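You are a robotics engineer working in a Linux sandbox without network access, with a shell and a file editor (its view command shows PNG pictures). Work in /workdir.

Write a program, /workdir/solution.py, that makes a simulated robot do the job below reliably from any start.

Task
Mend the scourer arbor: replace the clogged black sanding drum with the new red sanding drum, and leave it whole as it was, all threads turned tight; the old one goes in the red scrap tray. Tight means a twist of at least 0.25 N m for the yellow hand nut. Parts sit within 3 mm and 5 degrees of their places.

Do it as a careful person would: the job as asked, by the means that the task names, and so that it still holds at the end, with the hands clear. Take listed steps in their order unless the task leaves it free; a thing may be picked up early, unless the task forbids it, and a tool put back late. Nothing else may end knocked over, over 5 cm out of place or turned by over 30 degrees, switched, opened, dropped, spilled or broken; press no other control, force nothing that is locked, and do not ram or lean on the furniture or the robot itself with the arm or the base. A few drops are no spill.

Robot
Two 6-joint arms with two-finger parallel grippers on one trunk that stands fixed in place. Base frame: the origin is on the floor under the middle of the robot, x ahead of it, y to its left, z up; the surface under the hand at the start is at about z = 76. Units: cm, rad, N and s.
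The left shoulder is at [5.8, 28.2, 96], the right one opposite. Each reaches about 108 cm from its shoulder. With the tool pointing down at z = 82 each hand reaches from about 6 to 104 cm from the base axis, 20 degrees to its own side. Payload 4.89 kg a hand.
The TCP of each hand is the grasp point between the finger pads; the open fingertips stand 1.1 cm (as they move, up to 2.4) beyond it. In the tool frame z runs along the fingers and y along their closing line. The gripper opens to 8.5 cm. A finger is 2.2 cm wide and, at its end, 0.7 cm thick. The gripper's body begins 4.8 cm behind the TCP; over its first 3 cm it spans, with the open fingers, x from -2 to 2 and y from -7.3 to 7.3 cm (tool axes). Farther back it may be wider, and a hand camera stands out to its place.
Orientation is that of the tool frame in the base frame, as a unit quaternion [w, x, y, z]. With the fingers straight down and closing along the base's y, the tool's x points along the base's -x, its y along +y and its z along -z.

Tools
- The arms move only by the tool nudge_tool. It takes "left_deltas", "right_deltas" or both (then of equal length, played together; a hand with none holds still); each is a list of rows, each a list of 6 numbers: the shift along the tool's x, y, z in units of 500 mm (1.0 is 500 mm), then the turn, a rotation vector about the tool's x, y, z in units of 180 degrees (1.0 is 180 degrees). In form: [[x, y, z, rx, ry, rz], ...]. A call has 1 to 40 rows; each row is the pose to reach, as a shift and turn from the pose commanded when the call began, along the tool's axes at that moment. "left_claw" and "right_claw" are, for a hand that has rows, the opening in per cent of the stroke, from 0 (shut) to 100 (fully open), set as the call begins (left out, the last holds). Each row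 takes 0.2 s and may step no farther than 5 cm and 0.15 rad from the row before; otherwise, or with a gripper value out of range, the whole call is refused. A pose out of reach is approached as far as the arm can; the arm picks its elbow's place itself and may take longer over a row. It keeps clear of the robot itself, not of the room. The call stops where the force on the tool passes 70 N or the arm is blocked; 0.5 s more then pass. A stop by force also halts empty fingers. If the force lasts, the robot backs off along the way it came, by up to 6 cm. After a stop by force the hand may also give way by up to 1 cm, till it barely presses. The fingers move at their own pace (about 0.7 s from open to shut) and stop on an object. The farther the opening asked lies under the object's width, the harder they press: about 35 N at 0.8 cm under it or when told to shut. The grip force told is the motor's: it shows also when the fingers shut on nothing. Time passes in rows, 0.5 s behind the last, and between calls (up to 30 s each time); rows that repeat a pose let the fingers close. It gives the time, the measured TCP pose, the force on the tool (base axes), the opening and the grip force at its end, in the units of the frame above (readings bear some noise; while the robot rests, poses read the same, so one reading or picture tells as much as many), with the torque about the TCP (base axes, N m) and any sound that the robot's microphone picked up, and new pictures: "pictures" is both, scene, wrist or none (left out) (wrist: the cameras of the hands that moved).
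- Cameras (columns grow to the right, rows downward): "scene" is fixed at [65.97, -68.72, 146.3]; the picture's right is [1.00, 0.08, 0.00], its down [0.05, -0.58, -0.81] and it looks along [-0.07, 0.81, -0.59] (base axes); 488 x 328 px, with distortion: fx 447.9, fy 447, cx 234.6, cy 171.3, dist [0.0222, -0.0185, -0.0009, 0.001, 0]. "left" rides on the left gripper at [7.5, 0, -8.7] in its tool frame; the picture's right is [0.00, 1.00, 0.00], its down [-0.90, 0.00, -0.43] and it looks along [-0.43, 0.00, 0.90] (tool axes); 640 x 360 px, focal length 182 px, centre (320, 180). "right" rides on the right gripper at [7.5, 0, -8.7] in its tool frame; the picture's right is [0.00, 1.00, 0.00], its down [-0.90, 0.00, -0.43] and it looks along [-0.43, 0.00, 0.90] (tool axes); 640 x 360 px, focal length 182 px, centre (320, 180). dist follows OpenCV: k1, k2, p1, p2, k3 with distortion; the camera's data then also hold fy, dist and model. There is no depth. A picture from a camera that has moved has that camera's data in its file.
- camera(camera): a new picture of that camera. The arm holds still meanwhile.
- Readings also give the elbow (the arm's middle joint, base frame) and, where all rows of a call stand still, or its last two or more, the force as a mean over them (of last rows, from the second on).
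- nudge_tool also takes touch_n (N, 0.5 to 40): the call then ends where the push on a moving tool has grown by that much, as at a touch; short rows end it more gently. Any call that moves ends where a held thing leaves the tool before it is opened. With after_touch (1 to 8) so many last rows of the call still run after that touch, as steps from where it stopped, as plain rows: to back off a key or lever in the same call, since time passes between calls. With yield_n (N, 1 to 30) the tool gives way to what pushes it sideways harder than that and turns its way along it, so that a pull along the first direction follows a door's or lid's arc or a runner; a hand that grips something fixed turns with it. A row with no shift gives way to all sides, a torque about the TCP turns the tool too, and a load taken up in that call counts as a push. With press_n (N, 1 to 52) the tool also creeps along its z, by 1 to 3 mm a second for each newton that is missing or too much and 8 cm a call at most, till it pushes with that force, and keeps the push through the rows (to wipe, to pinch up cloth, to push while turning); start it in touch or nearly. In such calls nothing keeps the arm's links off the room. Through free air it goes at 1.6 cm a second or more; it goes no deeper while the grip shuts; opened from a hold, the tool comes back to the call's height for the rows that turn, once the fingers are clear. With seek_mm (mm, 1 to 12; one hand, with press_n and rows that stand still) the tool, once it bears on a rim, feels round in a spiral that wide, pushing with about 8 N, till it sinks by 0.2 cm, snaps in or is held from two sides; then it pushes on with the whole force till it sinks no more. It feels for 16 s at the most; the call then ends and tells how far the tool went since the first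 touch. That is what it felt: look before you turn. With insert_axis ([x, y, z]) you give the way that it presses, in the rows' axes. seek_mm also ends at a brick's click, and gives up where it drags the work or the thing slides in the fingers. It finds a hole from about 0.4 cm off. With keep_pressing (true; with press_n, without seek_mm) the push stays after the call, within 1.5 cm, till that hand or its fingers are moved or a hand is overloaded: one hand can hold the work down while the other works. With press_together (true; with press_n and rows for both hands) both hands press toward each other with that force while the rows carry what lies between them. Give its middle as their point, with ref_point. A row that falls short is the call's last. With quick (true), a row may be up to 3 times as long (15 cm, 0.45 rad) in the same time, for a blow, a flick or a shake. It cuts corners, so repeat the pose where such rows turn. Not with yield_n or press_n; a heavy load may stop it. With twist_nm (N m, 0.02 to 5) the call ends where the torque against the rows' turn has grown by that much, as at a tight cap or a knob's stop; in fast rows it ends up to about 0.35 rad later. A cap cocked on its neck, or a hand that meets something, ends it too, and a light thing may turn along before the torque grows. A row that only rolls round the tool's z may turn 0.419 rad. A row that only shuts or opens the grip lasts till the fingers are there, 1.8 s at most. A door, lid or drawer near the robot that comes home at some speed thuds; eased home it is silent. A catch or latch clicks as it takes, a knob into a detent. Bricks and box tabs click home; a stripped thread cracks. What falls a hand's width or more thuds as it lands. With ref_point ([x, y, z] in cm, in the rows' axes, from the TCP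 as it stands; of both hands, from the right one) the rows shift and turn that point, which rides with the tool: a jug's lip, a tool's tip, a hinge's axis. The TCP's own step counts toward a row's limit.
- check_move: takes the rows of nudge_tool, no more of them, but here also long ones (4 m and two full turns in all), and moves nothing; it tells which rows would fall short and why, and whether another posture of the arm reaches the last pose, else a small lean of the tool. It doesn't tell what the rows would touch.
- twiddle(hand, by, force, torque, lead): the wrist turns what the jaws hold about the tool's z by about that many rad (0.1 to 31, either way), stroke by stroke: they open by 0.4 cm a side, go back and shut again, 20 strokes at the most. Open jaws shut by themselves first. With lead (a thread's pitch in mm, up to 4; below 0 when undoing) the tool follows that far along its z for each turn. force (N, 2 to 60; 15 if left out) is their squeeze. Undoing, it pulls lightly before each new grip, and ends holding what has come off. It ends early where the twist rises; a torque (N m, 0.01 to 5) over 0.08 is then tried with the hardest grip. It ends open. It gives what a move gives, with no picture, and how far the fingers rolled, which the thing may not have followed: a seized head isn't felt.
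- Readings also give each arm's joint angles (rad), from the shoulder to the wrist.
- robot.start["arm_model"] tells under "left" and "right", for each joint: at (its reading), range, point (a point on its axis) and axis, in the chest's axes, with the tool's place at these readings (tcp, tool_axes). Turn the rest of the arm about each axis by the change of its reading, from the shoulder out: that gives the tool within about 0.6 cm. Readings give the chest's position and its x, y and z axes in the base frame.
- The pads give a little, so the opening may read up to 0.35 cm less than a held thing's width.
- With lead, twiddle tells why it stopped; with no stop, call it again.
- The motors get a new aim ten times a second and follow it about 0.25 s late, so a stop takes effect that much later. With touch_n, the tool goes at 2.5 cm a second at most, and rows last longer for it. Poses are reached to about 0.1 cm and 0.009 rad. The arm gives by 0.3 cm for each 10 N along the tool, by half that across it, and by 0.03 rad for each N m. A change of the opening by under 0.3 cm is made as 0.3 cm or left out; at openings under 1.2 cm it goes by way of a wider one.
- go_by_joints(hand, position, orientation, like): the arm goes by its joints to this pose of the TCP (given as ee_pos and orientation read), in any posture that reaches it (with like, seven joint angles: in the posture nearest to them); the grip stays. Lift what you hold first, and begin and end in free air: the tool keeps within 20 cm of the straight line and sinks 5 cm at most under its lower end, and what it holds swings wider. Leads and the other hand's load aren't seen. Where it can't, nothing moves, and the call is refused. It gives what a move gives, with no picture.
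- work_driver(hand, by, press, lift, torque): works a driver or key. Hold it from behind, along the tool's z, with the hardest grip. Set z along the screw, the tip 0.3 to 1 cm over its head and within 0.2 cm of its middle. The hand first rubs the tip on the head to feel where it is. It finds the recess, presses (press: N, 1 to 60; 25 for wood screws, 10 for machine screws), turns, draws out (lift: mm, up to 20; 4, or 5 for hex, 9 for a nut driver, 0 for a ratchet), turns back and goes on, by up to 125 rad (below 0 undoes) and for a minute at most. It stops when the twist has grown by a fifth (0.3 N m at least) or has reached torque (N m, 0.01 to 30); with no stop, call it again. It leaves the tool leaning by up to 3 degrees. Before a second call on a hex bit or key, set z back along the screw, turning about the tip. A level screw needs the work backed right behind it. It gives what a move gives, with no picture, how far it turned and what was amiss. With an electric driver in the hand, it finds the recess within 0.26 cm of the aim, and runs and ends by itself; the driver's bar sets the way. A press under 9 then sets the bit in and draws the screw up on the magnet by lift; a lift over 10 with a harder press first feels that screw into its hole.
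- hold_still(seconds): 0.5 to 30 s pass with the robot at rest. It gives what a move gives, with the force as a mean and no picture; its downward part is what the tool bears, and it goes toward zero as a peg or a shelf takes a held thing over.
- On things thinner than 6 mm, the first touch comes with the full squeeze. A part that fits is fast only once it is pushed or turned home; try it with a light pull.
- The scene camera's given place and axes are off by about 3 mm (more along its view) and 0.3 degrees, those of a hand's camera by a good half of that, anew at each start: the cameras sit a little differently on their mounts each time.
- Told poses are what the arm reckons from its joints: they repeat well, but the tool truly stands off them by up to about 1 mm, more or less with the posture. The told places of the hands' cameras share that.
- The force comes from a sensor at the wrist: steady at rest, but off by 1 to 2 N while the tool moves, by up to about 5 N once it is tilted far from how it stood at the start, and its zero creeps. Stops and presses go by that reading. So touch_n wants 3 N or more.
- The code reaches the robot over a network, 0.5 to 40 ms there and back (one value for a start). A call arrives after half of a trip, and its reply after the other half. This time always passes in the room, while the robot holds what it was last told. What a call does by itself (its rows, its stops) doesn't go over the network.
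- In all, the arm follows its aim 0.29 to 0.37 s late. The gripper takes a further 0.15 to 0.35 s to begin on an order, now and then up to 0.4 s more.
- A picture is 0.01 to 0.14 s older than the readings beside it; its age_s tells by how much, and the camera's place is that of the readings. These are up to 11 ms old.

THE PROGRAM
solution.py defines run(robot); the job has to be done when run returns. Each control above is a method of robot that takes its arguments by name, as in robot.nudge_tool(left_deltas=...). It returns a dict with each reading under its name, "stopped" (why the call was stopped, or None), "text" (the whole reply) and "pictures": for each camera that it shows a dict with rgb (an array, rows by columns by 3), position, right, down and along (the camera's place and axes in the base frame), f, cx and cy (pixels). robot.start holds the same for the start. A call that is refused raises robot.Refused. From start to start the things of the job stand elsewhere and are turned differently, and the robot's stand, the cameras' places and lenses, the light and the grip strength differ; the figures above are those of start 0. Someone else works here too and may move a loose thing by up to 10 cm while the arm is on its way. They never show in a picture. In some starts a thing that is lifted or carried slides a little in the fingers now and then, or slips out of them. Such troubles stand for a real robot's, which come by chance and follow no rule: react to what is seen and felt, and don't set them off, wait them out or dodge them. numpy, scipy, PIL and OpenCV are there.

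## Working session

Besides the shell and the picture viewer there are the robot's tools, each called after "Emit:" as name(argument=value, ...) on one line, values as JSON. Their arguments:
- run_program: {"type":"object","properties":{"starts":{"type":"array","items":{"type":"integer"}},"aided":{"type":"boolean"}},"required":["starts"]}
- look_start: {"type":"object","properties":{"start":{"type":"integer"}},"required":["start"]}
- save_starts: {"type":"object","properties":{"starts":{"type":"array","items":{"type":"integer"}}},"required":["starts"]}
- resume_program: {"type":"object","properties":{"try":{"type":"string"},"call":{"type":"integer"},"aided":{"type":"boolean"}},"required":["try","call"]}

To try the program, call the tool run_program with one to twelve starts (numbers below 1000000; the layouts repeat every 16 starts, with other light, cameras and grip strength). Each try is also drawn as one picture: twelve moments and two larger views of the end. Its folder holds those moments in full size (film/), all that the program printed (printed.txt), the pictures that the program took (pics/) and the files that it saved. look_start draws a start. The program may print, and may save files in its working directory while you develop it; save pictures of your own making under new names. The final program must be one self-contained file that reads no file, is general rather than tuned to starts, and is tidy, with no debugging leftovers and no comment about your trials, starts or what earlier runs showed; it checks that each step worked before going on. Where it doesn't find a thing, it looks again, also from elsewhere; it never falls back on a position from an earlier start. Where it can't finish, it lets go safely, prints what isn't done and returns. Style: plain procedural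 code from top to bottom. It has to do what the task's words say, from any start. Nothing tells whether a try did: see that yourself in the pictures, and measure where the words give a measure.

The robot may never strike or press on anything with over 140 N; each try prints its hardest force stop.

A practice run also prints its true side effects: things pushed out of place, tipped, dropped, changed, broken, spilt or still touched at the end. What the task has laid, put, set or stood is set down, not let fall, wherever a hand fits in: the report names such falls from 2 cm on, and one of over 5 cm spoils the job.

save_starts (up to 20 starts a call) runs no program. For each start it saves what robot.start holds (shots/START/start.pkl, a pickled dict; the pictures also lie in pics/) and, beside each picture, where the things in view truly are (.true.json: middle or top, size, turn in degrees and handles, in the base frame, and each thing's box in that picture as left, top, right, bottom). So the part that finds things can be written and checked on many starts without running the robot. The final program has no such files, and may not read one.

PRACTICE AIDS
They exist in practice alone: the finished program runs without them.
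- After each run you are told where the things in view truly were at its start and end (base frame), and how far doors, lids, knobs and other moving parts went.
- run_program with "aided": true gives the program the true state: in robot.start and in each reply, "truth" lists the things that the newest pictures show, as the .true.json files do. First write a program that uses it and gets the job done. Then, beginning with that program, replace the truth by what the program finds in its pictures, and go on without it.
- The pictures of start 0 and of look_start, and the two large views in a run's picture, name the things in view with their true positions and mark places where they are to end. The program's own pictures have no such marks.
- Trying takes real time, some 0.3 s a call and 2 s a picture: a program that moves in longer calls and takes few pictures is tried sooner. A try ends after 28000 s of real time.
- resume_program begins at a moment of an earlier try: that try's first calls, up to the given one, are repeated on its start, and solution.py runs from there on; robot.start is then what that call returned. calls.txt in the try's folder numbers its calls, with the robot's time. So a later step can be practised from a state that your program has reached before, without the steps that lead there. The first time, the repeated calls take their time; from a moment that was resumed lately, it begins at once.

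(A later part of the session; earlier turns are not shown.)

View /workdir/runs/036_start113/film.png

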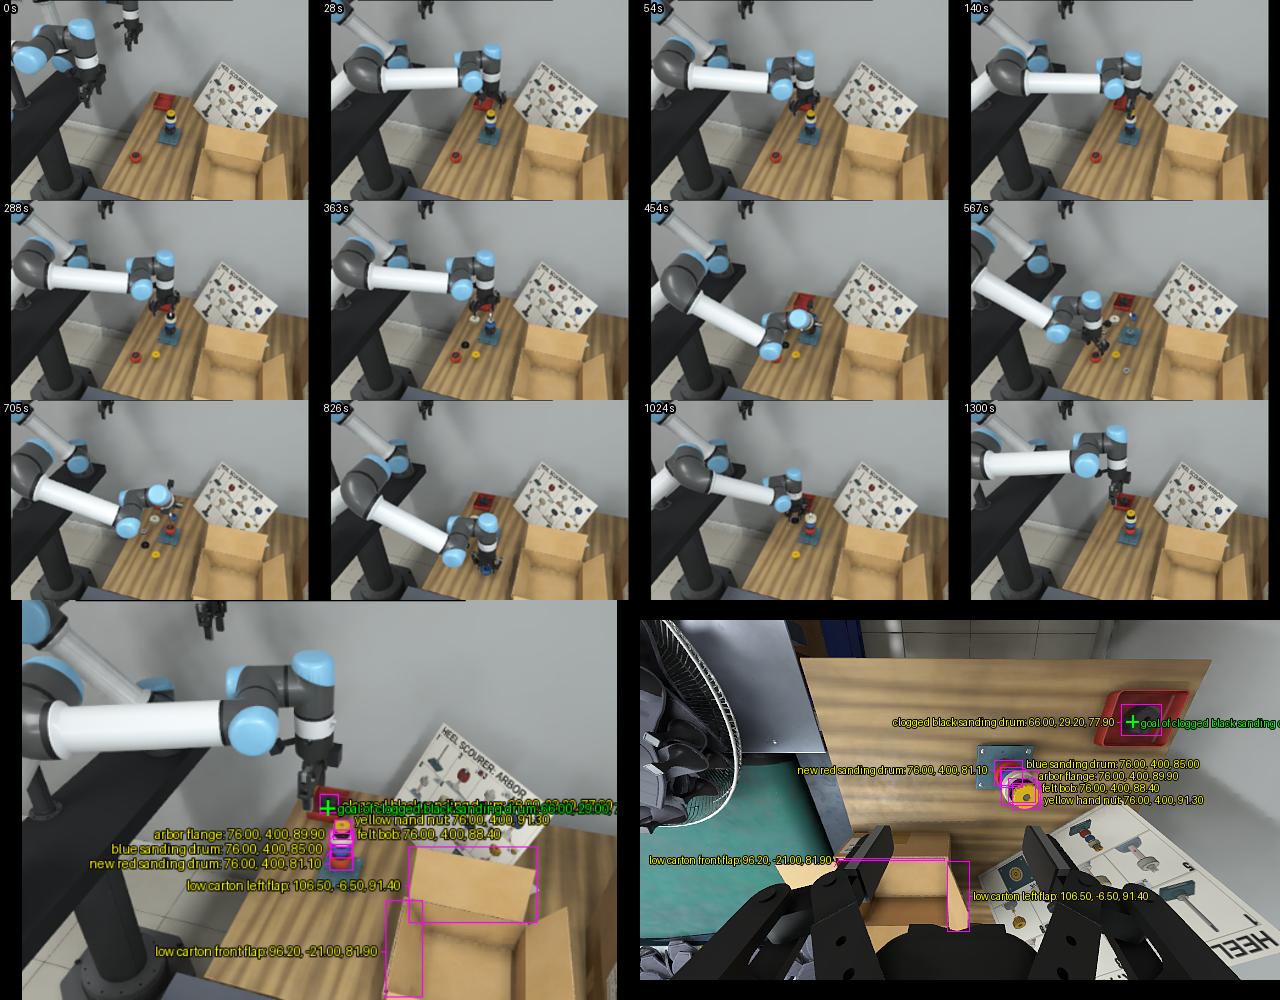

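View /workdir/runs/036_start109/film.png

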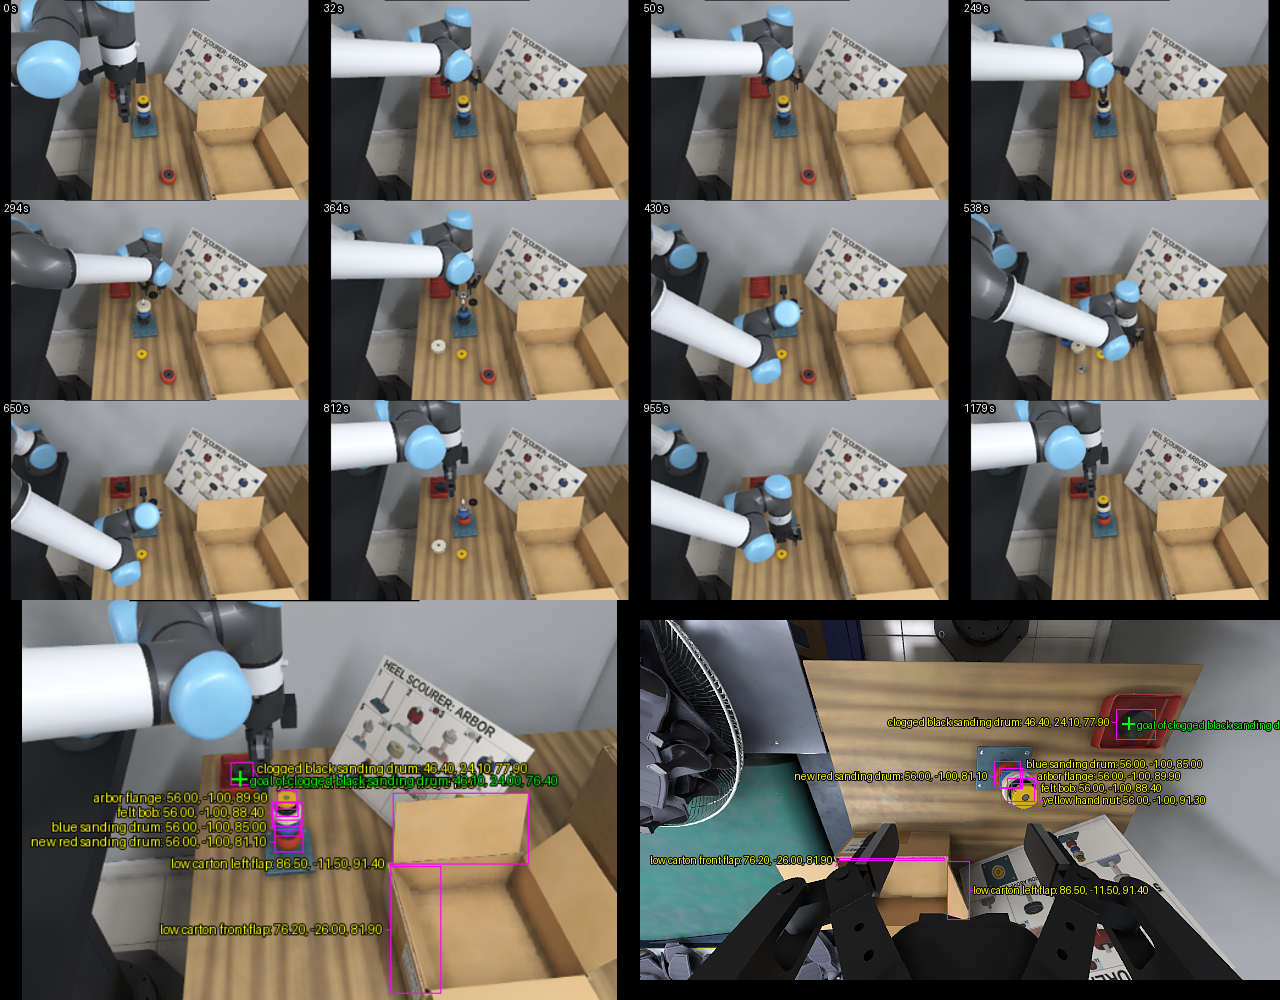

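Emit:
run_program(starts=[120,121,122,123,124,125,126,127,128,129,130,131])

```text
start 120: the program ran to its end; ended at 1162 s after 458 calls; force stops 0; side effects: none; picture: runs/037_start120/film.png
truly, at the start (base frame, cm): new red sanding drum middle [60.2, -5.8, 77.5], turned -180.0 degrees; arbor spacer middle [66.0, 4.0, 83.2], turned -90.0 degrees; blue sanding drum middle [66.0, 4.0, 85.0], turned -90.0 degrees; felt bob middle [66.0, 4.0, 88.4], turned -90.0 degrees; arbor flange middle [66.0, 4.0, 89.9], turned -90.0 degrees; yellow hand nut middle [66.0, 4.0, 91.3], turned -90.0 degrees; clogged black sanding drum middle [66.0, 4.0, 81.1], turned -90.0 degrees; red scrap tray top [56.0, 29.0, 76.4], turned -90.0 degrees; red scrap tray middle [56.0, 29.0, 77.5], turned -90.0 degrees
truly, at the end (base frame, cm): new red sanding drum middle [66.0, 4.0, 81.1], turned 177.0 degrees; arbor spacer middle [66.0, 4.0, 83.2], turned -93.0 degrees; blue sanding drum middle [66.0, 4.0, 85.0], turned -91.0 degrees; felt bob middle [66.0, 4.0, 88.4], turned -91.0 degrees; arbor flange middle [66.0, 4.0, 89.9], turned -84.0 degrees; yellow hand nut middle [66.0, 4.0, 91.3], turned -54.0 degrees; clogged black sanding drum middle [56.2, 29.5, 77.9], turned -90.0 degrees; red scrap tray top [56.1, 29.0, 76.4], turned -90.0 degrees; low carton left flap middle [96.5, -6.5, 91.4], turned to 110.0 degrees (shut 0.0, open 150.0); low carton front flap middle [86.2, -21.0, 81.9], turned to -60.0 degrees (shut 0.0, open 150.0); arbor leaflet middle [93.1, 15.3, 89.3], turned -47.0 degrees
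truly, parts that move: low carton left flap turns from 0 (shut) to 150 (open) degrees: 110 at the start, 110 to 110 on the way, 110 at the end; low carton front flap turns from 0 (shut) to 150 (open) degrees: -60 at the start, -60 to -60 on the way, -60 at the end; low carton right flap turns from 0 (shut) to 150 (open) degrees: 176 at the start, 176 to 176 on the way, 176 at the end; low carton back flap turns from 0 (shut) to 150 (open) degrees: 125 at the start, 125 to 125 on the way, 125 at the end
Done: the arbor is whole, its nut bears 0.51 N m, and the old drum is in the tray.

start 121: the program ran to its end; ended at 1075 s after 341 calls; force stops 0; side effects: none; picture: runs/037_start121/film.png
truly, at the start (base frame, cm): new red sanding drum middle [66.0, -17.2, 77.5], turned 111.0 degrees; arbor spacer middle [61.0, -1.0, 83.2], turned -90.0 degrees; blue sanding drum middle [61.0, -1.0, 85.0], turned -90.0 degrees; felt bob middle [61.0, -1.0, 88.4], turned -90.0 degrees; arbor flange middle [61.0, -1.0, 89.9], turned -90.0 degrees; yellow hand nut middle [61.0, -1.0, 91.3], turned -90.0 degrees; clogged black sanding drum middle [61.0, -1.0, 81.1], turned -90.0 degrees; red scrap tray top [51.0, 24.0, 76.4], turned -90.0 degrees; red scrap tray middle [51.0, 24.0, 77.5], turned -90.0 degrees
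truly, at the end (base frame, cm): new red sanding drum middle [61.0, -1.0, 81.1], turned 110.0 degrees; arbor spacer middle [61.0, -1.0, 83.2], turned -92.0 degrees; blue sanding drum middle [61.0, -1.0, 85.0], turned -93.0 degrees; felt bob middle [61.0, -1.0, 88.4], turned -83.0 degrees; arbor flange middle [61.0, -1.0, 89.9], turned -90.0 degrees; yellow hand nut middle [61.0, -1.0, 91.3], turned -62.0 degrees; clogged black sanding drum middle [51.3, 24.5, 77.9], turned -91.0 degrees; red scrap tray top [51.1, 24.0, 76.4], turned -90.0 degrees; low carton left flap middle [91.5, -11.5, 91.4], turned to 110.0 degrees (shut 0.0, open 150.0); low carton front flap middle [81.2, -26.0, 81.9], turned to -60.0 degrees (shut 0.0, open 150.0)
truly, parts that move: low carton front flap turns from 0 (shut) to 150 (open) degrees: -60 at the start, -60 to -60 on the way, -60 at the end; low carton left flap turns from 0 (shut) to 150 (open) degrees: 110 at the start, 110 to 110 on the way, 110 at the end; low carton right flap turns from 0 (shut) to 150 (open) degrees: 176 at the start, 176 to 176 on the way, 176 at the end; low carton back flap turns from 0 (shut) to 150 (open) degrees: 125 at the start, 125 to 125 on the way, 125 at the end
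The nut: it is not where it was seen. Looking again.
Done: the arbor is whole, its nut bears 0.45 N m, and the old drum is in the tray.

start 122: the program ran to its end; ended at 974 s after 387 calls; force stops 0; side effects: none; picture: runs/037_start122/film.png
truly, at the start (base frame, cm): new red sanding drum middle [60.8, -23.6, 77.5], turned -155.0 degrees; arbor spacer middle [66.0, -1.0, 83.2], turned -90.0 degrees; blue sanding drum middle [66.0, -1.0, 85.0], turned -90.0 degrees; felt bob middle [66.0, -1.0, 88.4], turned -90.0 degrees; arbor flange middle [66.0, -1.0, 89.9], turned -90.0 degrees; yellow hand nut middle [66.0, -1.0, 91.3], turned -90.0 degrees; clogged black sanding drum middle [66.0, -1.0, 81.1], turned -90.0 degrees; red scrap tray top [56.0, 24.0, 76.4], turned -90.0 degrees; red scrap tray middle [56.0, 24.0, 77.5], turned -90.0 degrees
truly, at the end (base frame, cm): new red sanding drum middle [66.0, -1.0, 81.1], turned -156.0 degrees; arbor spacer middle [66.0, -1.0, 83.2], turned -90.0 degrees; blue sanding drum middle [52.0, -2.0, 77.2], turned -24.0 degrees; arbor spacer middle [65.8, 9.8, 76.6], turned -90.0 degrees; felt bob middle [54.9, -11.1, 77.0], turned -90.0 degrees; arbor flange middle [54.9, 8.9, 76.5], turned -90.0 degrees; yellow hand nut middle [64.0, -14.1, 76.9], turned -16.0 degrees; clogged black sanding drum middle [56.4, 24.1, 77.9], turned -90.0 degrees; red scrap tray top [56.2, 24.0, 76.4], turned -90.0 degrees; low carton left flap middle [96.5, -11.5, 91.4], turned to 110.0 degrees (shut 0.0, open 150.0); low carton front flap middle [86.2, -26.0, 81.9], turned to -60.0 degrees (shut 0.0, open 150.0)
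truly, parts that move: low carton left flap turns from 0 (shut) to 150 (open) degrees: 110 at the start, 110 to 110 on the way, 110 at the end; low carton front flap turns from 0 (shut) to 150 (open) degrees: -60 at the start, -60 to -60 on the way, -60 at the end; low carton right flap turns from 0 (shut) to 150 (open) degrees: 176 at the start, 176 to 176 on the way, 176 at the end; low carton back flap turns from 0 (shut) to 150 (open) degrees: 125 at the start, 125 to 125 on the way, 125 at the end
The blue drum: it sits badly in the fingers. Looking again.
The blue drum: it is not where it was seen. Looking again.
The blue drum: it sits badly in the fingers. Looking again.
The blue drum: it sits badly in the fingers. Looking again.
The blue drum: it sits badly in the fingers. Looking again.
Stopped: the blue drum could not be brought to its place. Not done: fit the blue drum; fit the upper spacer; fit the felt bob; fit the flange; fit the nut; see that the old drum is in the tray.

start 123: the program ran to its end; ended at 1037 s after 346 calls; force stops 0; side effects: none; picture: runs/037_start123/film.png
truly, at the start (base frame, cm): new red sanding drum middle [46.0, -23.6, 77.5], turned 18.0 degrees; blue sanding drum middle [56.0, -1.0, 85.0], turned -90.0 degrees; felt bob middle [56.0, -1.0, 88.4], turned -90.0 degrees; arbor flange middle [56.0, -1.0, 89.9], turned -90.0 degrees; yellow hand nut middle [56.0, -1.0, 91.3], turned -90.0 degrees; clogged black sanding drum middle [56.0, -1.0, 81.1], turned -90.0 degrees; red scrap tray top [46.0, 24.0, 76.4], turned -90.0 degrees; red scrap tray middle [46.0, 24.0, 77.5], turned -90.0 degrees; low carton front flap middle [76.2, -26.0, 81.9], turned to -60.0 degrees (shut 0.0, open 150.0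)
truly, at the end (base frame, cm): new red sanding drum middle [56.0, -1.0, 81.1], turned 5.0 degrees; blue sanding drum middle [56.0, -1.0, 85.0], turned -91.0 degrees; felt bob middle [56.0, -1.0, 88.4], turned -90.0 degrees; arbor flange middle [56.0, -1.0, 89.9], turned -90.0 degrees; yellow hand nut middle [56.0, -1.0, 91.3], turned -59.0 degrees; clogged black sanding drum middle [46.2, 24.4, 77.9], turned -89.0 degrees; red scrap tray top [46.1, 24.0, 76.4], turned -90.0 degrees; low carton left flap middle [86.5, -11.5, 91.4], turned to 110.0 degrees (shut 0.0, open 150.0); low carton front flap middle [76.2, -26.0, 81.9], turned to -60.0 degrees (shut 0.0, open 150.0)
truly, parts that move: low carton front flap turns from 0 (shut) to 150 (open) degrees: -60 at the start, -60 to -60 on the way, -60 at the end; low carton left flap turns from 0 (shut) to 150 (open) degrees: 110 at the start, 110 to 110 on the way, 110 at the end; low carton right flap turns from 0 (shut) to 150 (open) degrees: 176 at the start, 176 to 176 on the way, 176 at the end; low carton back flap turns from 0 (shut) to 150 (open) degrees: 125 at the start, 125 to 125 on the way, 125 at the end
Done: the arbor is whole, its nut bears 0.55 N m, and the old drum is in the tray.

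start 124: the program ran to its end; ended at 1064 s after 365 calls; force stops 0; side effects: none; picture: runs/037_start124/film.png
truly, at the start (base frame, cm): new red sanding drum middle [65.8, -25.3, 77.5], turned 100.0 degrees; arbor spacer middle [71.0, 4.0, 83.2], turned -90.0 degrees; blue sanding drum middle [71.0, 4.0, 85.0], turned -90.0 degrees; felt bob middle [71.0, 4.0, 88.4], turned -90.0 degrees; arbor flange middle [71.0, 4.0, 89.9], turned -90.0 degrees; yellow hand nut middle [71.0, 4.0, 91.3], turned -90.0 degrees; clogged black sanding drum middle [71.0, 4.0, 81.1], turned -90.0 degrees; red scrap tray top [61.0, 29.0, 76.4], turned -90.0 degrees; red scrap tray middle [61.0, 29.0, 77.5], turned -90.0 degrees
truly, at the end (base frame, cm): new red sanding drum middle [71.0, 4.0, 81.1], turned 103.0 degrees; arbor spacer middle [71.0, 4.0, 83.2], turned -91.0 degrees; blue sanding drum middle [71.0, 4.0, 85.0], turned -90.0 degrees; felt bob middle [71.0, 4.0, 88.4], turned -91.0 degrees; arbor flange middle [71.0, 4.0, 89.9], turned -90.0 degrees; yellow hand nut middle [71.0, 4.0, 91.3], turned -64.0 degrees; clogged black sanding drum middle [61.2, 29.2, 77.9], turned -89.0 degrees; red scrap tray top [61.0, 29.0, 76.4], turned -90.0 degrees; low carton left flap middle [101.5, -6.5, 91.4], turned to 110.0 degrees (shut 0.0, open 150.0); low carton front flap middle [91.2, -21.0, 81.9], turned to -60.0 degrees (shut 0.0, open 150.0)
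truly, parts that move: low carton front flap turns from 0 (shut) to 150 (open) degrees: -60 at the start, -60 to -60 on the way, -60 at the end; low carton left flap turns from 0 (shut) to 150 (open) degrees: 110 at the start, 110 to 110 on the way, 110 at the end; low carton right flap turns from 0 (shut) to 150 (open) degrees: 176 at the start, 176 to 176 on the way, 176 at the end; low carton back flap turns from 0 (shut) to 150 (open) degrees: 125 at the start, 125 to 125 on the way, 125 at the end
Done: the arbor is whole, its nut bears 0.53 N m, and the old drum is in the tray.

start 125: the program ran to its end; ended at 1044 s after 351 calls; force stops 0; side effects: none; picture: runs/037_start125/film.png
truly, at the start (base frame, cm): new red sanding drum middle [62.7, -26.1, 77.5], turned -79.0 degrees; blue sanding drum middle [56.0, -1.0, 85.0], turned -90.0 degrees; felt bob middle [56.0, -1.0, 88.4], turned -90.0 degrees; arbor flange middle [56.0, -1.0, 89.9], turned -90.0 degrees; yellow hand nut middle [56.0, -1.0, 91.3], turned -90.0 degrees; clogged black sanding drum middle [56.0, -1.0, 81.1], turned -90.0 degrees; red scrap tray top [46.0, 24.0, 76.4], turned -90.0 degrees; low carton front flap middle [76.2, -26.0, 81.9], turned to -60.0 degrees (shut 0.0, open 150.0); low carton left flap middle [86.5, -11.5, 91.4], turned to 110.0 degrees (shut 0.0, open 150.0); red scrap tray middle [46.0, 24.0, 77.5], turned -90.0 degrees; low carton right flap middle [86.5, -44.5, 86.2], turned to 176.0 degrees (shut 0.0, open 150.0); low carton middle [86.5, -26.0, 80.7], turned -90.0 degrees; arbor leaflet middle [85.9, 12.3, 89.3], turned -63.0 degrees
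truly, at the end (base frame, cm): new red sanding drum middle [56.0, -1.0, 81.1], turned -95.0 degrees; blue sanding drum middle [56.0, -1.0, 85.0], turned -92.0 degrees; felt bob middle [56.0, -1.0, 88.4], turned -82.0 degrees; arbor flange middle [56.0, -1.0, 89.9], turned -91.0 degrees; yellow hand nut middle [56.0, -1.0, 91.3], turned -64.0 degrees; clogged black sanding drum middle [46.3, 24.1, 77.9], turned -92.0 degrees; red scrap tray top [46.1, 24.0, 76.4], turned -90.0 degrees; low carton left flap middle [86.5, -11.5, 91.4], turned to 110.0 degrees (shut 0.0, open 150.0); low carton front flap middle [76.2, -26.0, 81.9], turned to -60.0 degrees (shut 0.0, open 150.0)
truly, parts that move: low carton front flap turns from 0 (shut) to 150 (open) degrees: -60 at the start, -60 to -60 on the way, -60 at the end; low carton left flap turns from 0 (shut) to 150 (open) degrees: 110 at the start, 110 to 110 on the way, 110 at the end; low carton right flap turns from 0 (shut) to 150 (open) degrees: 176 at the start, 176 to 176 on the way, 176 at the end; low carton back flap turns from 0 (shut) to 150 (open) degrees: 125 at the start, 125 to 125 on the way, 125 at the end
Done: the arbor is whole, its nut bears 0.36 N m, and the old drum is in the tray.

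start 126: the program ran to its end; ended at 1135 s after 381 calls; force stops 0; side effects: none; picture: runs/037_start126/film.png
truly, at the start (base frame, cm): new red sanding drum middle [44.3, -17.0, 77.5], turned 145.0 degrees; blue sanding drum middle [46.0, -1.0, 85.0], turned -90.0 degrees; felt bob middle [46.0, -1.0, 88.4], turned -90.0 degrees; arbor flange middle [46.0, -1.0, 89.9], turned -90.0 degrees; yellow hand nut middle [46.0, -1.0, 91.3], turned -90.0 degrees; clogged black sanding drum middle [46.0, -1.0, 81.1], turned -90.0 degrees; red scrap tray top [36.0, 24.0, 76.4], turned -90.0 degrees; arbor leaflet middle [74.7, 11.2, 89.3], turned -55.0 degrees; red scrap tray middle [36.0, 24.0, 77.5], turned -90.0 degrees; low carton left flap middle [76.5, -11.5, 91.4], turned to 110.0 degrees (shut 0.0, open 150.0); low carton front flap middle [66.2, -26.0, 81.9], turned to -60.0 degrees (shut 0.0, open 150.0)
truly, at the end (base frame, cm): new red sanding drum middle [46.0, -1.0, 81.1], turned 145.0 degrees; blue sanding drum middle [46.0, -1.0, 85.0], turned -99.0 degrees; felt bob middle [46.0, -1.0, 88.4], turned -90.0 degrees; arbor flange middle [46.0, -1.0, 89.9], turned -91.0 degrees; yellow hand nut middle [46.0, -1.0, 91.3], turned -51.0 degrees; clogged black sanding drum middle [36.1, 24.4, 77.9], turned -86.0 degrees; red scrap tray top [36.0, 24.0, 76.4], turned -90.0 degrees; low carton left flap middle [76.5, -11.5, 91.4], turned to 110.0 degrees (shut 0.0, open 150.0); low carton front flap middle [66.2, -26.0, 81.9], turned to -60.0 degrees (shut 0.0, open 150.0)
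truly, parts that move: low carton left flap turns from 0 (shut) to 150 (open) degrees: 110 at the start, 110 to 110 on the way, 110 at the end; low carton front flap turns from 0 (shut) to 150 (open) degrees: -60 at the start, -60 to -60 on the way, -60 at the end; low carton right flap turns from 0 (shut) to 150 (open) degrees: 176 at the start, 176 to 176 on the way, 176 at the end; low carton back flap turns from 0 (shut) to 150 (open) degrees: 125 at the start, 125 to 125 on the way, 125 at the end
Done: the arbor is whole, its nut bears 0.39 N m, and the old drum is in the tray.

start 127: the program ran to its end; ended at 1015 s after 356 calls; force stops 0; side effects: none; picture: runs/037_start127/film.png
truly, at the start (base frame, cm): new red sanding drum middle [50.0, -13.5, 77.5], turned 140.0 degrees; blue sanding drum middle [61.0, -1.0, 85.0], turned -90.0 degrees; felt bob middle [61.0, -1.0, 88.4], turned -90.0 degrees; arbor flange middle [61.0, -1.0, 89.9], turned -90.0 degrees; yellow hand nut middle [61.0, -1.0, 91.3], turned -90.0 degrees; clogged black sanding drum middle [61.0, -1.0, 81.1], turned -90.0 degrees; red scrap tray top [51.0, 24.0, 76.4], turned -90.0 degrees; red scrap tray middle [51.0, 24.0, 77.5], turned -90.0 degrees; low carton front flap middle [81.2, -26.0, 81.9], turned to -60.0 degrees (shut 0.0, open 150.0); low carton left flap middle [91.5, -11.5, 91.4], turned to 110.0 degrees (shut 0.0, open 150.0)
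truly, at the end (base frame, cm): new red sanding drum middle [61.0, -1.0, 81.1], turned 139.0 degrees; blue sanding drum middle [61.0, -1.0, 85.0], turned -90.0 degrees; felt bob middle [61.0, -1.0, 88.4], turned -99.0 degrees; arbor flange middle [61.0, -1.1, 89.9], turned -90.0 degrees; yellow hand nut middle [61.0, -1.0, 91.3], turned -27.0 degrees; clogged black sanding drum middle [50.9, 24.3, 77.9], turned -90.0 degrees; red scrap tray top [51.0, 24.0, 76.4], turned -90.0 degrees; low carton left flap middle [91.5, -11.5, 91.4], turned to 110.0 degrees (shut 0.0, open 150.0); low carton front flap middle [81.2, -26.0, 81.9], turned to -60.0 degrees (shut 0.0, open 150.0)
truly, parts that move: low carton front flap turns from 0 (shut) to 150 (open) degrees: -60 at the start, -60 to -60 on the way, -60 at the end; low carton left flap turns from 0 (shut) to 150 (open) degrees: 110 at the start, 110 to 110 on the way, 110 at the end; low carton right flap turns from 0 (shut) to 150 (open) degrees: 176 at the start, 176 to 176 on the way, 176 at the end; low carton back flap turns from 0 (shut) to 150 (open) degrees: 125 at the start, 125 to 125 on the way, 125 at the end
The nut: it slipped out of the fingers. Looking again.
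Done: the arbor is whole, its nut bears 0.46 N m, and the old drum is in the tray.

start 128: the program ran to its end; ended at 1041 s after 351 calls; force stops 0; side effects: none; picture: runs/037_start128/film.png
truly, at the start (base frame, cm): new red sanding drum middle [57.1, -12.9, 77.5], turned 39.0 degrees; blue sanding drum middle [61.0, -1.0, 85.0], turned -90.0 degrees; felt bob middle [61.0, -1.0, 88.4], turned -90.0 degrees; arbor flange middle [61.0, -1.0, 89.9], turned -90.0 degrees; yellow hand nut middle [61.0, -1.0, 91.3], turned -90.0 degrees; clogged black sanding drum middle [61.0, -1.0, 81.1], turned -90.0 degrees; red scrap tray top [51.0, 24.0, 76.4], turned -90.0 degrees; red scrap tray middle [51.0, 24.0, 77.5], turned -90.0 degrees
truly, at the end (base frame, cm): new red sanding drum middle [61.0, -1.0, 81.1], turned 39.0 degrees; blue sanding drum middle [61.0, -1.0, 85.0], turned -92.0 degrees; felt bob middle [61.0, -1.0, 88.4], turned -93.0 degrees; arbor flange middle [61.0, -1.0, 89.9], turned -91.0 degrees; yellow hand nut middle [61.0, -1.0, 91.3], turned -57.0 degrees; clogged black sanding drum middle [51.0, 24.5, 77.9], turned -90.0 degrees; red scrap tray top [51.0, 24.0, 76.4], turned -90.0 degrees; low carton left flap middle [91.5, -11.5, 91.4], turned to 110.0 degrees (shut 0.0, open 150.0); low carton front flap middle [81.2, -26.0, 81.9], turned to -60.0 degrees (shut 0.0, open 150.0)
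truly, parts that move: low carton left flap turns from 0 (shut) to 150 (open) degrees: 110 at the start, 110 to 110 on the way, 110 at the end; low carton front flap turns from 0 (shut) to 150 (open) degrees: -60 at the start, -60 to -60 on the way, -60 at the end; low carton right flap turns from 0 (shut) to 150 (open) degrees: 176 at the start, 176 to 176 on the way, 176 at the end; low carton back flap turns from 0 (shut) to 150 (open) degrees: 125 at the start, 125 to 125 on the way, 125 at the end
The lower spacer: it is not where it was seen. Looking again.
Done: the arbor is whole, its nut bears 0.62 N m, and the old drum is in the tray.

start 129: the program ran to its end; ended at 1045 s after 349 calls; force stops 0; side effects: none; picture: runs/037_start129/film.png
truly, at the start (base frame, cm): new red sanding drum middle [64.6, -15.4, 77.5], turned 142.0 degrees; blue sanding drum middle [76.0, 4.0, 85.0], turned -90.0 degrees; felt bob middle [76.0, 4.0, 88.4], turned -90.0 degrees; arbor flange middle [76.0, 4.0, 89.9], turned -90.0 degrees; yellow hand nut middle [76.0, 4.0, 91.3], turned -90.0 degrees; clogged black sanding drum middle [76.0, 4.0, 81.1], turned -90.0 degrees; red scrap tray top [66.0, 29.0, 76.4], turned -90.0 degrees; red scrap tray middle [66.0, 29.0, 77.5], turned -90.0 degrees
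truly, at the end (base frame, cm): new red sanding drum middle [76.0, 4.0, 81.1], turned 142.0 degrees; blue sanding drum middle [76.0, 3.9, 85.0], turned -89.0 degrees; felt bob middle [76.0, 4.0, 88.4], turned -90.0 degrees; arbor flange middle [76.0, 4.0, 89.9], turned -90.0 degrees; yellow hand nut middle [76.0, 4.0, 91.3], turned -64.0 degrees; clogged black sanding drum middle [66.8, 29.4, 77.9], turned -90.0 degrees; red scrap tray top [66.3, 28.9, 76.4], turned -90.0 degrees; low carton left flap middle [106.5, -6.5, 91.4], turned to 110.0 degrees (shut 0.0, open 150.0); low carton front flap middle [96.2, -21.0, 81.9], turned to -60.0 degrees (shut 0.0, open 150.0)
truly, parts that move: low carton left flap turns from 0 (shut) to 150 (open) degrees: 110 at the start, 110 to 110 on the way, 110 at the end; low carton front flap turns from 0 (shut) to 150 (open) degrees: -60 at the start, -60 to -60 on the way, -60 at the end; low carton right flap turns from 0 (shut) to 150 (open) degrees: 176 at the start, 176 to 176 on the way, 176 at the end; low carton back flap turns from 0 (shut) to 150 (open) degrees: 125 at the start, 125 to 125 on the way, 125 at the end
Done: the arbor is whole, its nut bears 0.76 N m, and the old drum is in the tray.

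start 130: the program ran to its end; ended at 1118 s after 379 calls; force stops 0; side effects: none; picture: runs/037_start130/film.png
truly, at the start (base frame, cm): new red sanding drum middle [72.1, -14.5, 77.5], turned -123.0 degrees; arbor spacer middle [66.0, -1.0, 83.2], turned -90.0 degrees; blue sanding drum middle [66.0, -1.0, 85.0], turned -90.0 degrees; felt bob middle [66.0, -1.0, 88.4], turned -90.0 degrees; arbor flange middle [66.0, -1.0, 89.9], turned -90.0 degrees; yellow hand nut middle [66.0, -1.0, 91.3], turned -90.0 degrees; clogged black sanding drum middle [66.0, -1.0, 81.1], turned -90.0 degrees; red scrap tray top [56.0, 24.0, 76.4], turned -90.0 degrees; red scrap tray middle [56.0, 24.0, 77.5], turned -90.0 degrees
truly, at the end (base frame, cm): new red sanding drum middle [66.0, -1.0, 81.1], turned -126.0 degrees; arbor spacer middle [66.0, -1.0, 83.2], turned -102.0 degrees; blue sanding drum middle [66.0, -1.0, 85.0], turned -93.0 degrees; felt bob middle [66.0, -1.0, 88.4], turned -46.0 degrees; arbor flange middle [66.0, -1.0, 89.9], turned -90.0 degrees; yellow hand nut middle [66.0, -1.0, 91.3], turned -79.0 degrees; clogged black sanding drum middle [56.2, 24.8, 77.9], turned -92.0 degrees; red scrap tray top [56.0, 24.0, 76.4], turned -90.0 degrees; low carton left flap middle [96.5, -11.5, 91.4], turned to 110.0 degrees (shut 0.0, open 150.0); low carton front flap middle [86.2, -26.0, 81.9], turned to -60.0 degrees (shut 0.0, open 150.0)
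truly, parts that move: low carton left flap turns from 0 (shut) to 150 (open) degrees: 110 at the start, 110 to 110 on the way, 110 at the end; low carton front flap turns from 0 (shut) to 150 (open) degrees: -60 at the start, -60 to -60 on the way, -60 at the end; low carton right flap turns from 0 (shut) to 150 (open) degrees: 176 at the start, 176 to 176 on the way, 176 at the end; low carton back flap turns from 0 (shut) to 150 (open) degrees: 125 at the start, 125 to 125 on the way, 125 at the end
The flange: it slipped out of the fingers. Looking again.
The lower spacer: it slipped out of the fingers. Looking again.
The felt bob: it is not where it was seen. Looking again.
Done: the arbor is whole, its nut bears 0.44 N m, and the old drum is in the tray.

start 131: the program ran to its end; ended at 1071 s after 357 calls; force stops 0; side effects: none; picture: runs/037_start131/film.png
truly, at the start (base frame, cm): new red sanding drum middle [61.6, -23.6, 77.5], turned -95.0 degrees; blue sanding drum middle [56.0, -1.0, 85.0], turned -90.0 degrees; felt bob middle [56.0, -1.0, 88.4], turned -90.0 degrees; arbor flange middle [56.0, -1.0, 89.9], turned -90.0 degrees; yellow hand nut middle [56.0, -1.0, 91.3], turned -90.0 degrees; clogged black sanding drum middle [56.0, -1.0, 81.1], turned -90.0 degrees; red scrap tray top [46.0, 24.0, 76.4], turned -90.0 degrees; low carton front flap middle [76.2, -26.0, 81.9], turned to -60.0 degrees (shut 0.0, open 150.0); low carton left flap middle [86.5, -11.5, 91.4], turned to 110.0 degrees (shut 0.0, open 150.0); red scrap tray middle [46.0, 24.0, 77.5], turned -90.0 degrees
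truly, at the end (base frame, cm): new red sanding drum middle [56.0, -1.0, 81.1], turned -109.0 degrees; blue sanding drum middle [56.0, -1.0, 85.0], turned -93.0 degrees; felt bob middle [56.0, -1.0, 88.4], turned -89.0 degrees; arbor flange middle [56.0, -1.0, 89.9], turned -89.0 degrees; yellow hand nut middle [56.0, -1.0, 91.3], turned -66.0 degrees; clogged black sanding drum middle [46.2, 24.6, 77.9], turned -94.0 degrees; red scrap tray top [46.1, 24.0, 76.4], turned -90.0 degrees; low carton left flap middle [86.5, -11.5, 91.4], turned to 110.0 degrees (shut 0.0, open 150.0); low carton front flap middle [76.2, -26.0, 81.9], turned to -60.0 degrees (shut 0.0, open 150.0)
truly, parts that move: low carton front flap turns from 0 (shut) to 150 (open) degrees: -60 at the start, -60 to -60 on the way, -60 at the end; low carton left flap turns from 0 (shut) to 150 (open) degrees: 110 at the start, 110 to 110 on the way, 110 at the end; low carton right flap turns from 0 (shut) to 150 (open) degrees: 176 at the start, 176 to 176 on the way, 176 at the end; low carton back flap turns from 0 (shut) to 150 (open) degrees: 125 at the start, 125 to 125 on the way, 125 at the end
The blue drum: it is not where it was seen. Looking again.
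Done: the arbor is whole, its nut bears 0.38 N m, and the old drum is in the tray.
```

```bash
cd /workdir && ls runs/037_start122 && ls runs/037_start122/pics | wc -l && ls runs/037_start122/pics | tail -50 && cat runs/037_start122/printed.txt && sed -n '1,3p;225,390p' runs/037_start122/calls.txt | cut -c1-170
```

```text
calls.txt
film
film.png
pics
printed.txt
solution.py
166
272_right.json
272_right.png
280_right.json
280_right.png
282_right.json
282_right.png
293_right.json
293_right.png
301_right.json
301_right.png
304_right.json
304_right.png
309_right.json
309_right.png
312_right.json
312_right.png
319_right.json
319_right.png
326_right.json
326_right.png
328_right.json
328_right.png
339_right.json
339_right.png
346_right.json
346_right.png
349_right.json
349_right.png
355_right.json
355_right.png
363_right.json
363_right.png
365_right.json
365_right.png
376_right.json
376_right.png
384_right.json
384_right.png
387_right.json
387_right.png
393_right.json
393_right.png
400_right.json
400_right.png
402_right.json
402_right.png
414_right.json
414_right.png
421_right.json
421_right.png
The blue drum: it sits badly in the fingers. Looking again.
The blue drum: it is not where it was seen. Looking again.
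The blue drum: it sits badly in the fingers. Looking again.
The blue drum: it sits badly in the fingers. Looking again.
The blue drum: it sits badly in the fingers. Looking again.
Stopped: the blue drum could not be brought to its place. Not done: fit the blue drum; fit the upper spacer; fit the felt bob; fit the flange; fit the nut; see that the old drum is in the tray.
1 3.3 s nudge_tool
2 5.8 s nudge_tool
3 5.8 s camera
225 631.0 s camera
226 632.2 s nudge_tool
227 636.4 s nudge_tool
228 646.5 s nudge_tool
229 650.2 s nudge_tool
230 652.3 s nudge_tool
231 657.0 s nudge_tool
232 659.0 s nudge_tool
233 659.0 s camera
234 660.2 s nudge_tool
235 660.2 s camera
236 664.9 s nudge_tool
237 666.8 s nudge_tool
238 666.8 s camera
239 667.9 s nudge_tool
240 670.8 s nudge_tool
241 672.9 s nudge_tool
242 674.5 s nudge_tool
243 674.5 s camera
244 676.7 s hold_still
245 678.5 s nudge_tool
246 680.4 s nudge_tool
247 682.0 s nudge_tool
248 686.5 s nudge_tool
249 688.6 s nudge_tool
250 688.6 s camera
251 692.0 s nudge_tool
252 692.0 s camera
253 694.4 s nudge_tool
254 696.0 s nudge_tool
255 697.5 s nudge_tool
256 703.1 s nudge_tool
257 704.4 s nudge_tool
258 707.0 s nudge_tool
259 709.0 s hold_still
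260 711.5 s nudge_tool
261 712.6 s nudge_tool
262 716.4 s nudge_tool
263 716.4 s camera
264 719.4 s nudge_tool
265 722.0 s nudge_tool
266 723.9 s nudge_tool
267 725.5 s nudge_tool
268 729.6 s nudge_tool
269 731.9 s nudge_tool
270 731.9 s camera
271 736.5 s nudge_tool
272 738.3 s nudge_tool
273 738.3 s camera
274 740.4 s hold_still
275 742.0 s nudge_tool
276 746.3 s nudge_tool
277 748.2 s nudge_tool
278 748.2 s camera
279 752.8 s nudge_tool
280 754.7 s nudge_tool
281 754.7 s camera
282 755.8 s nudge_tool
283 758.9 s nudge_tool
284 761.0 s nudge_tool
285 763.0 s hold_still
286 764.6 s nudge_tool
287 764.7 s camera
288 766.8 s hold_still
289 768.7 s nudge_tool
290 770.8 s nudge_tool
291 772.4 s nudge_tool
292 777.0 s nudge_tool
293 779.0 s nudge_tool
294 779.0 s camera
295 782.6 s nudge_tool
296 782.6 s camera
297 785.0 s nudge_tool
298 786.9 s nudge_tool
299 788.4 s nudge_tool
300 793.8 s nudge_tool
301 795.0 s nudge_tool
302 798.0 s nudge_tool
303 800.5 s nudge_tool
304 801.5 s nudge_tool
305 804.1 s nudge_tool
306 804.1 s camera
307 807.1 s nudge_tool
308 809.9 s nudge_tool
309 811.8 s nudge_tool
310 813.5 s nudge_tool
311 818.5 s nudge_tool
312 820.4 s nudge_tool
313 820.4 s camera
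314 825.2 s nudge_tool
315 827.1 s nudge_tool
316 827.1 s camera
317 828.2 s nudge_tool
318 831.2 s nudge_tool
319 833.9 s nudge_tool
320 835.9 s hold_still
321 837.6 s nudge_tool
322 837.6 s camera
323 839.8 s hold_still
324 841.6 s nudge_tool
325 843.5 s nudge_tool
326 845.2 s nudge_tool
327 849.7 s nudge_tool
328 851.5 s nudge_tool
329 851.5 s camera
330 855.1 s nudge_tool
331 855.1 s camera
332 857.5 s nudge_tool
333 859.4 s nudge_tool
334 860.9 s nudge_tool
335 866.3 s nudge_tool
336 867.6 s nudge_tool
337 869.8 s nudge_tool
338 871.8 s hold_still
339 874.2 s nudge_tool
340 875.3 s nudge_tool
341 879.1 s nudge_tool
342 879.1 s camera
343 881.9 s nudge_tool
344 885.2 s nudge_tool
345 887.1 s nudge_tool
346 888.8 s nudge_tool
347 893.1 s nudge_tool
348 895.1 s nudge_tool
349 895.2 s camera
350 899.7 s nudge_tool
351 901.6 s nudge_tool
352 901.6 s camera
353 902.7 s nudge_tool
354 905.8 s nudge_tool
355 908.0 s nudge_tool
356 910.0 s hold_still
357 911.6 s nudge_tool
358 911.7 s camera
359 913.8 s hold_still
360 915.6 s nudge_tool
361 917.9 s nudge_tool
362 919.6 s nudge_tool
363 924.1 s nudge_tool
364 926.1 s nudge_tool
365 926.2 s camera
366 929.8 s nudge_tool
367 929.8 s camera
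368 932.2 s nudge_tool
369 934.0 s nudge_tool
370 935.5 s nudge_tool
371 941.1 s nudge_tool
372 942.4 s nudge_tool
373 944.5 s nudge_tool
374 946.6 s hold_still
375 949.0 s nudge_tool
376 950.1 s nudge_tool
377 953.8 s nudge_tool
378 953.9 s camera
379 956.9 s nudge_tool
380 959.4 s nudge_tool
381 961.2 s nudge_tool
382 962.9 s nudge_tool
383 968.0 s nudge_tool
384 969.9 s nudge_tool
385 969.9 s camera
386 972.0 s hold_still
387 973.6 s nudge_tool
```

View /workdir/runs/037_start122/film.png

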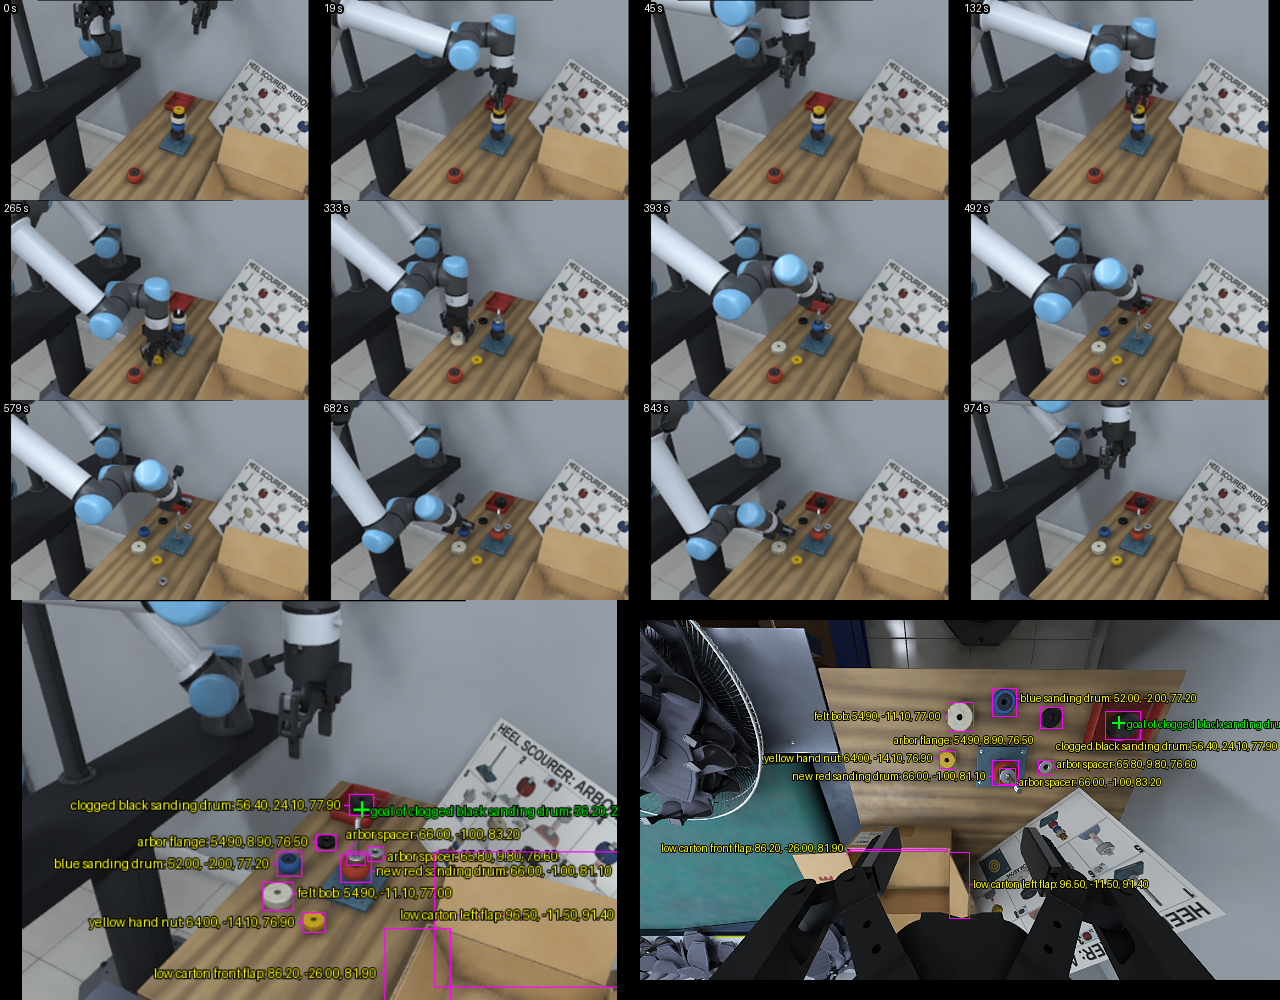

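```bash
cd /workdir && ls runs/037_start122/pics/*.png | xargs -n1 basename | tr '\n' ' '; echo; cat runs/037_start122/pics/402_right.json; echo; cat dev/crops.py | head -60; cat dev/tail.py dev/tail2.py
```

```text
000_left.png 000_right.png 000_scene.png 004_right.png 006_right.png 008_right.png 018_right.png 020_right.png 023_right.png 025_right.png 027_right.png 031_right.png 033_right.png 037_right.png 039_right.png 041_right.png 058_right.png 067_right.png 069_right.png 078_right.png 086_right.png 088_right.png 099_right.png 106_right.png 108_right.png 117_right.png 125_right.png 127_right.png 136_right.png 144_right.png 146_right.png 155_right.png 163_right.png 165_right.png 174_right.png 176_right.png 183_right.png 185_right.png 187_right.png 199_right.png 207_right.png 210_right.png 216_right.png 218_right.png 220_right.png 223_right.png 225_right.png 234_right.png 237_right.png 240_right.png 245_right.png 247_right.png 249_right.png 251_right.png 253_right.png 262_right.png 264_right.png 267_right.png 272_right.png 280_right.png 282_right.png 293_right.png 301_right.png 304_right.png 309_right.png 312_right.png 319_right.png 326_right.png 328_right.png 339_right.png 346_right.png 349_right.png 355_right.png 363_right.png 365_right.png 376_right.png 384_right.png 387_right.png 393_right.png 400_right.png 402_right.png 414_right.png 421_right.png 
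{"position": [59.67, -22.56, 108.9], "right": [1.0, 0.0014, 0.0003], "down": [0.0011, -0.9051, 0.4254], "along": [0.0008, -0.4254, -0.9051], "f": 181.5, "cx": 320.0, "cy": 180.0, "age_s": 0.051}
import sys, pickle, numpy as np, cv2
sys.path.insert(0,'dev'); import main as M
def load(path):
    d=pickle.load(open(path,'rb')); M.now.clear(); M.now.update(d['now']); return d
def crop(path, centre=(0,0,9), half=32, scale=5):
    d=load(path); v=M.placed_camera(d, M.now['mount'])
    c=M.project(v, M.now['arbor']+np.array(centre)).round().astype(int)
    im=np.pad(d['rgb'],((half,half),(half,half),(0,0)))[c[1]:c[1]+2*half, c[0]:c[0]+2*half]
    im=cv2.resize(im,None,fx=scale,fy=scale,interpolation=cv2.INTER_CUBIC)
    cv2.putText(im,path.replace('runs/','')[:-4],(2,12),0,0.4,(0,255,0))
    return im
def sheet(ims, cols, out='pics/m.png'):
    while len(ims)%cols: ims.append(np.zeros_like(ims[0]))
    cv2.imwrite(out, np.vstack([np.hstack(ims[i:i+cols]) for i in range(0,len(ims),cols)])[...,::-1])
def surveys(run):
    last=None
    for l in open(run+'/trace.txt'):
        w=l.split()
        if len(w)>2 and w[1]=='look': last=int(w[2])
        if len(w)>2 and w[1]=='survey': yield l.split('survey ')[1].split(' rod')[0], 'rod None' not in l, f"{run}/p{last:03d}.pkl"
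if __name__=='__main__':
    ims=[]
    for run in sys.argv[1:]:
        s=list(surveys(run))
        for nm in ('lower spacer','upper spacer'):
            x=[p for n,on,p in s if n==nm]
            ims+=[crop(x[-2]),crop(x[-1])]
    sheet(ims,4)


# ---- development only: tracing
import functools as _ft, os as _os
np.set_printoptions(precision=2, suppress=True, linewidth=200)
_log = open("trace.txt", "w")
_count = [0]
def _say(*a):
    print(f"{now['reply']['t']:6.0f}", *a, file=_log, flush=True)
def _rel(x):
    if isinstance(x, np.ndarray) and x.shape == (3,) and "arbor" in now and x[2] > 50: return x - now["arbor"]
    return x
def _short(x):
    if isinstance(x, dict): return "view"
    if isinstance(x, np.ndarray) and x.size > 6: return f"<{len(x)}>"
    if isinstance(x, (tuple, list)): return "(" + " ".join(_short(y) for y in x) + ")"
    if isinstance(x, float): return f"{x:.2f}"
    return str(_rel(x)) if not callable(x) else x.__name__
def _wrap(name, enter=False):
    f = globals()[name]
    @_ft.wraps(f)
    def g(*a, **k):
        if enter: _say("==", name, _short(a))
        r = f(*a, **k)
        if not enter: _say("  ", name, _short(a), "->", _short(r))
        return r
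    globals()[name] = g
for _n in "fit_part find_on_rod find_askew parking_spot feel_down".split(): _wrap(_n)
for _n in "take_off put_on gather hover_over pick turn_nut_over set_down scrap grip_on_rod aim_at_rod thread_on unscrew tighten let_go lift_off_rod".split(): _wrap(_n, True)
_call, _look, _survey, _measure, _see = call, look, survey, measure_arbor, see_grip
def call(control, **k):
    r = _call(control, **k)
    heard = [l for l in r["text"].split("\n") if l.startswith("heard")]
    if r["stopped"] or heard or control == "twiddle" or "press_n" in k or "right_claw" in k or "left_claw" in k or (k.get("right_deltas") and len(k["right_deltas"]) == 2 and k["right_deltas"][0][:5] == [0] * 5):
        _say("   call", control, [x for x in k if "deltas" not in x], _rel(pose()[0]), "F", r.get(now["hand"] + "_mean force", reading("ft_force")), "Tz", reading("wrist_torque")[2], "w", reading("gripper_width"), "g", reading("grip_force"), (r["stopped"] or "")[:130], heard or "", r.get("fingers rolled", ""))
    return r
def look():
    import pickle
    r = now["robot"].camera(camera=now["hand"])
    p = r["pictures"][now["hand"]]
    _count[0] += 1
    d = dict(p, truth=r.get("truth"), now={k: v for k, v in now.items() if k not in ("robot", "reply", "overview")}, tcp=pose())
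    pickle.dump(d, open(f"p{_count[0]:03d}.pkl", "wb"))
    now["truth"] = r.get("truth")
    _say("   look", _count[0])
    return analyse(p)
def _true(name):
    key = {"upper spacer": "spacer", "lower spacer": "spacer", "old drum": "black", "new drum": "new red", "blue drum": "blue", "felt bob": "felt"}.get(name, name)
    return [(np.array(t["centre"]) - UP * PARTS[name]["height"] / 2 - now["arbor"], t.get("tilt")) for t in now["truth"] or [] if key in t["name"] and "size" in t]
def survey(name):
    try: _survey(name)
    finally: _say("survey", name, "rod", _rel(now["on rod"]), "tray", _rel(now["tray"]), {k: tuple(np.round(_rel(v)[:2], 1).tolist()) for k, v in now["places"].items()}, _true(name) or "")
def measure_arbor():
    _measure()
    _say("arbor", now["arbor"], "mount", now["mount"] * [1, 1, 1, 57, 57, 57], {k: v - now["arbor"] for k, v in now["rod"].items()}, "wood", now["wood"])
def see_grip():
    r = _see()
    _say("   grip", r, "off-nominal", pose()[1] @ (now["offset"] - grip_offset(now["held"], now["level"])), "at", _rel(held_place()), _true(now["held"]) or "")
    return r
_use = use_hand
def use_hand(hand):
    if hand != now["hand"]: _say("== use_hand", hand)
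    _use(hand)

_follow = follow
def follow(stops, step):
    try:
        _follow(stops, step)
    except Trouble as t:
        _say("   follow trouble", t, [(np.round(_rel(np.array(p, float)), 1), q, round(stretch(p, q), 1)) for p, q in stops], "at", _rel(pose()[0]), read_posture(), reading("joint angles"))
        raise
```

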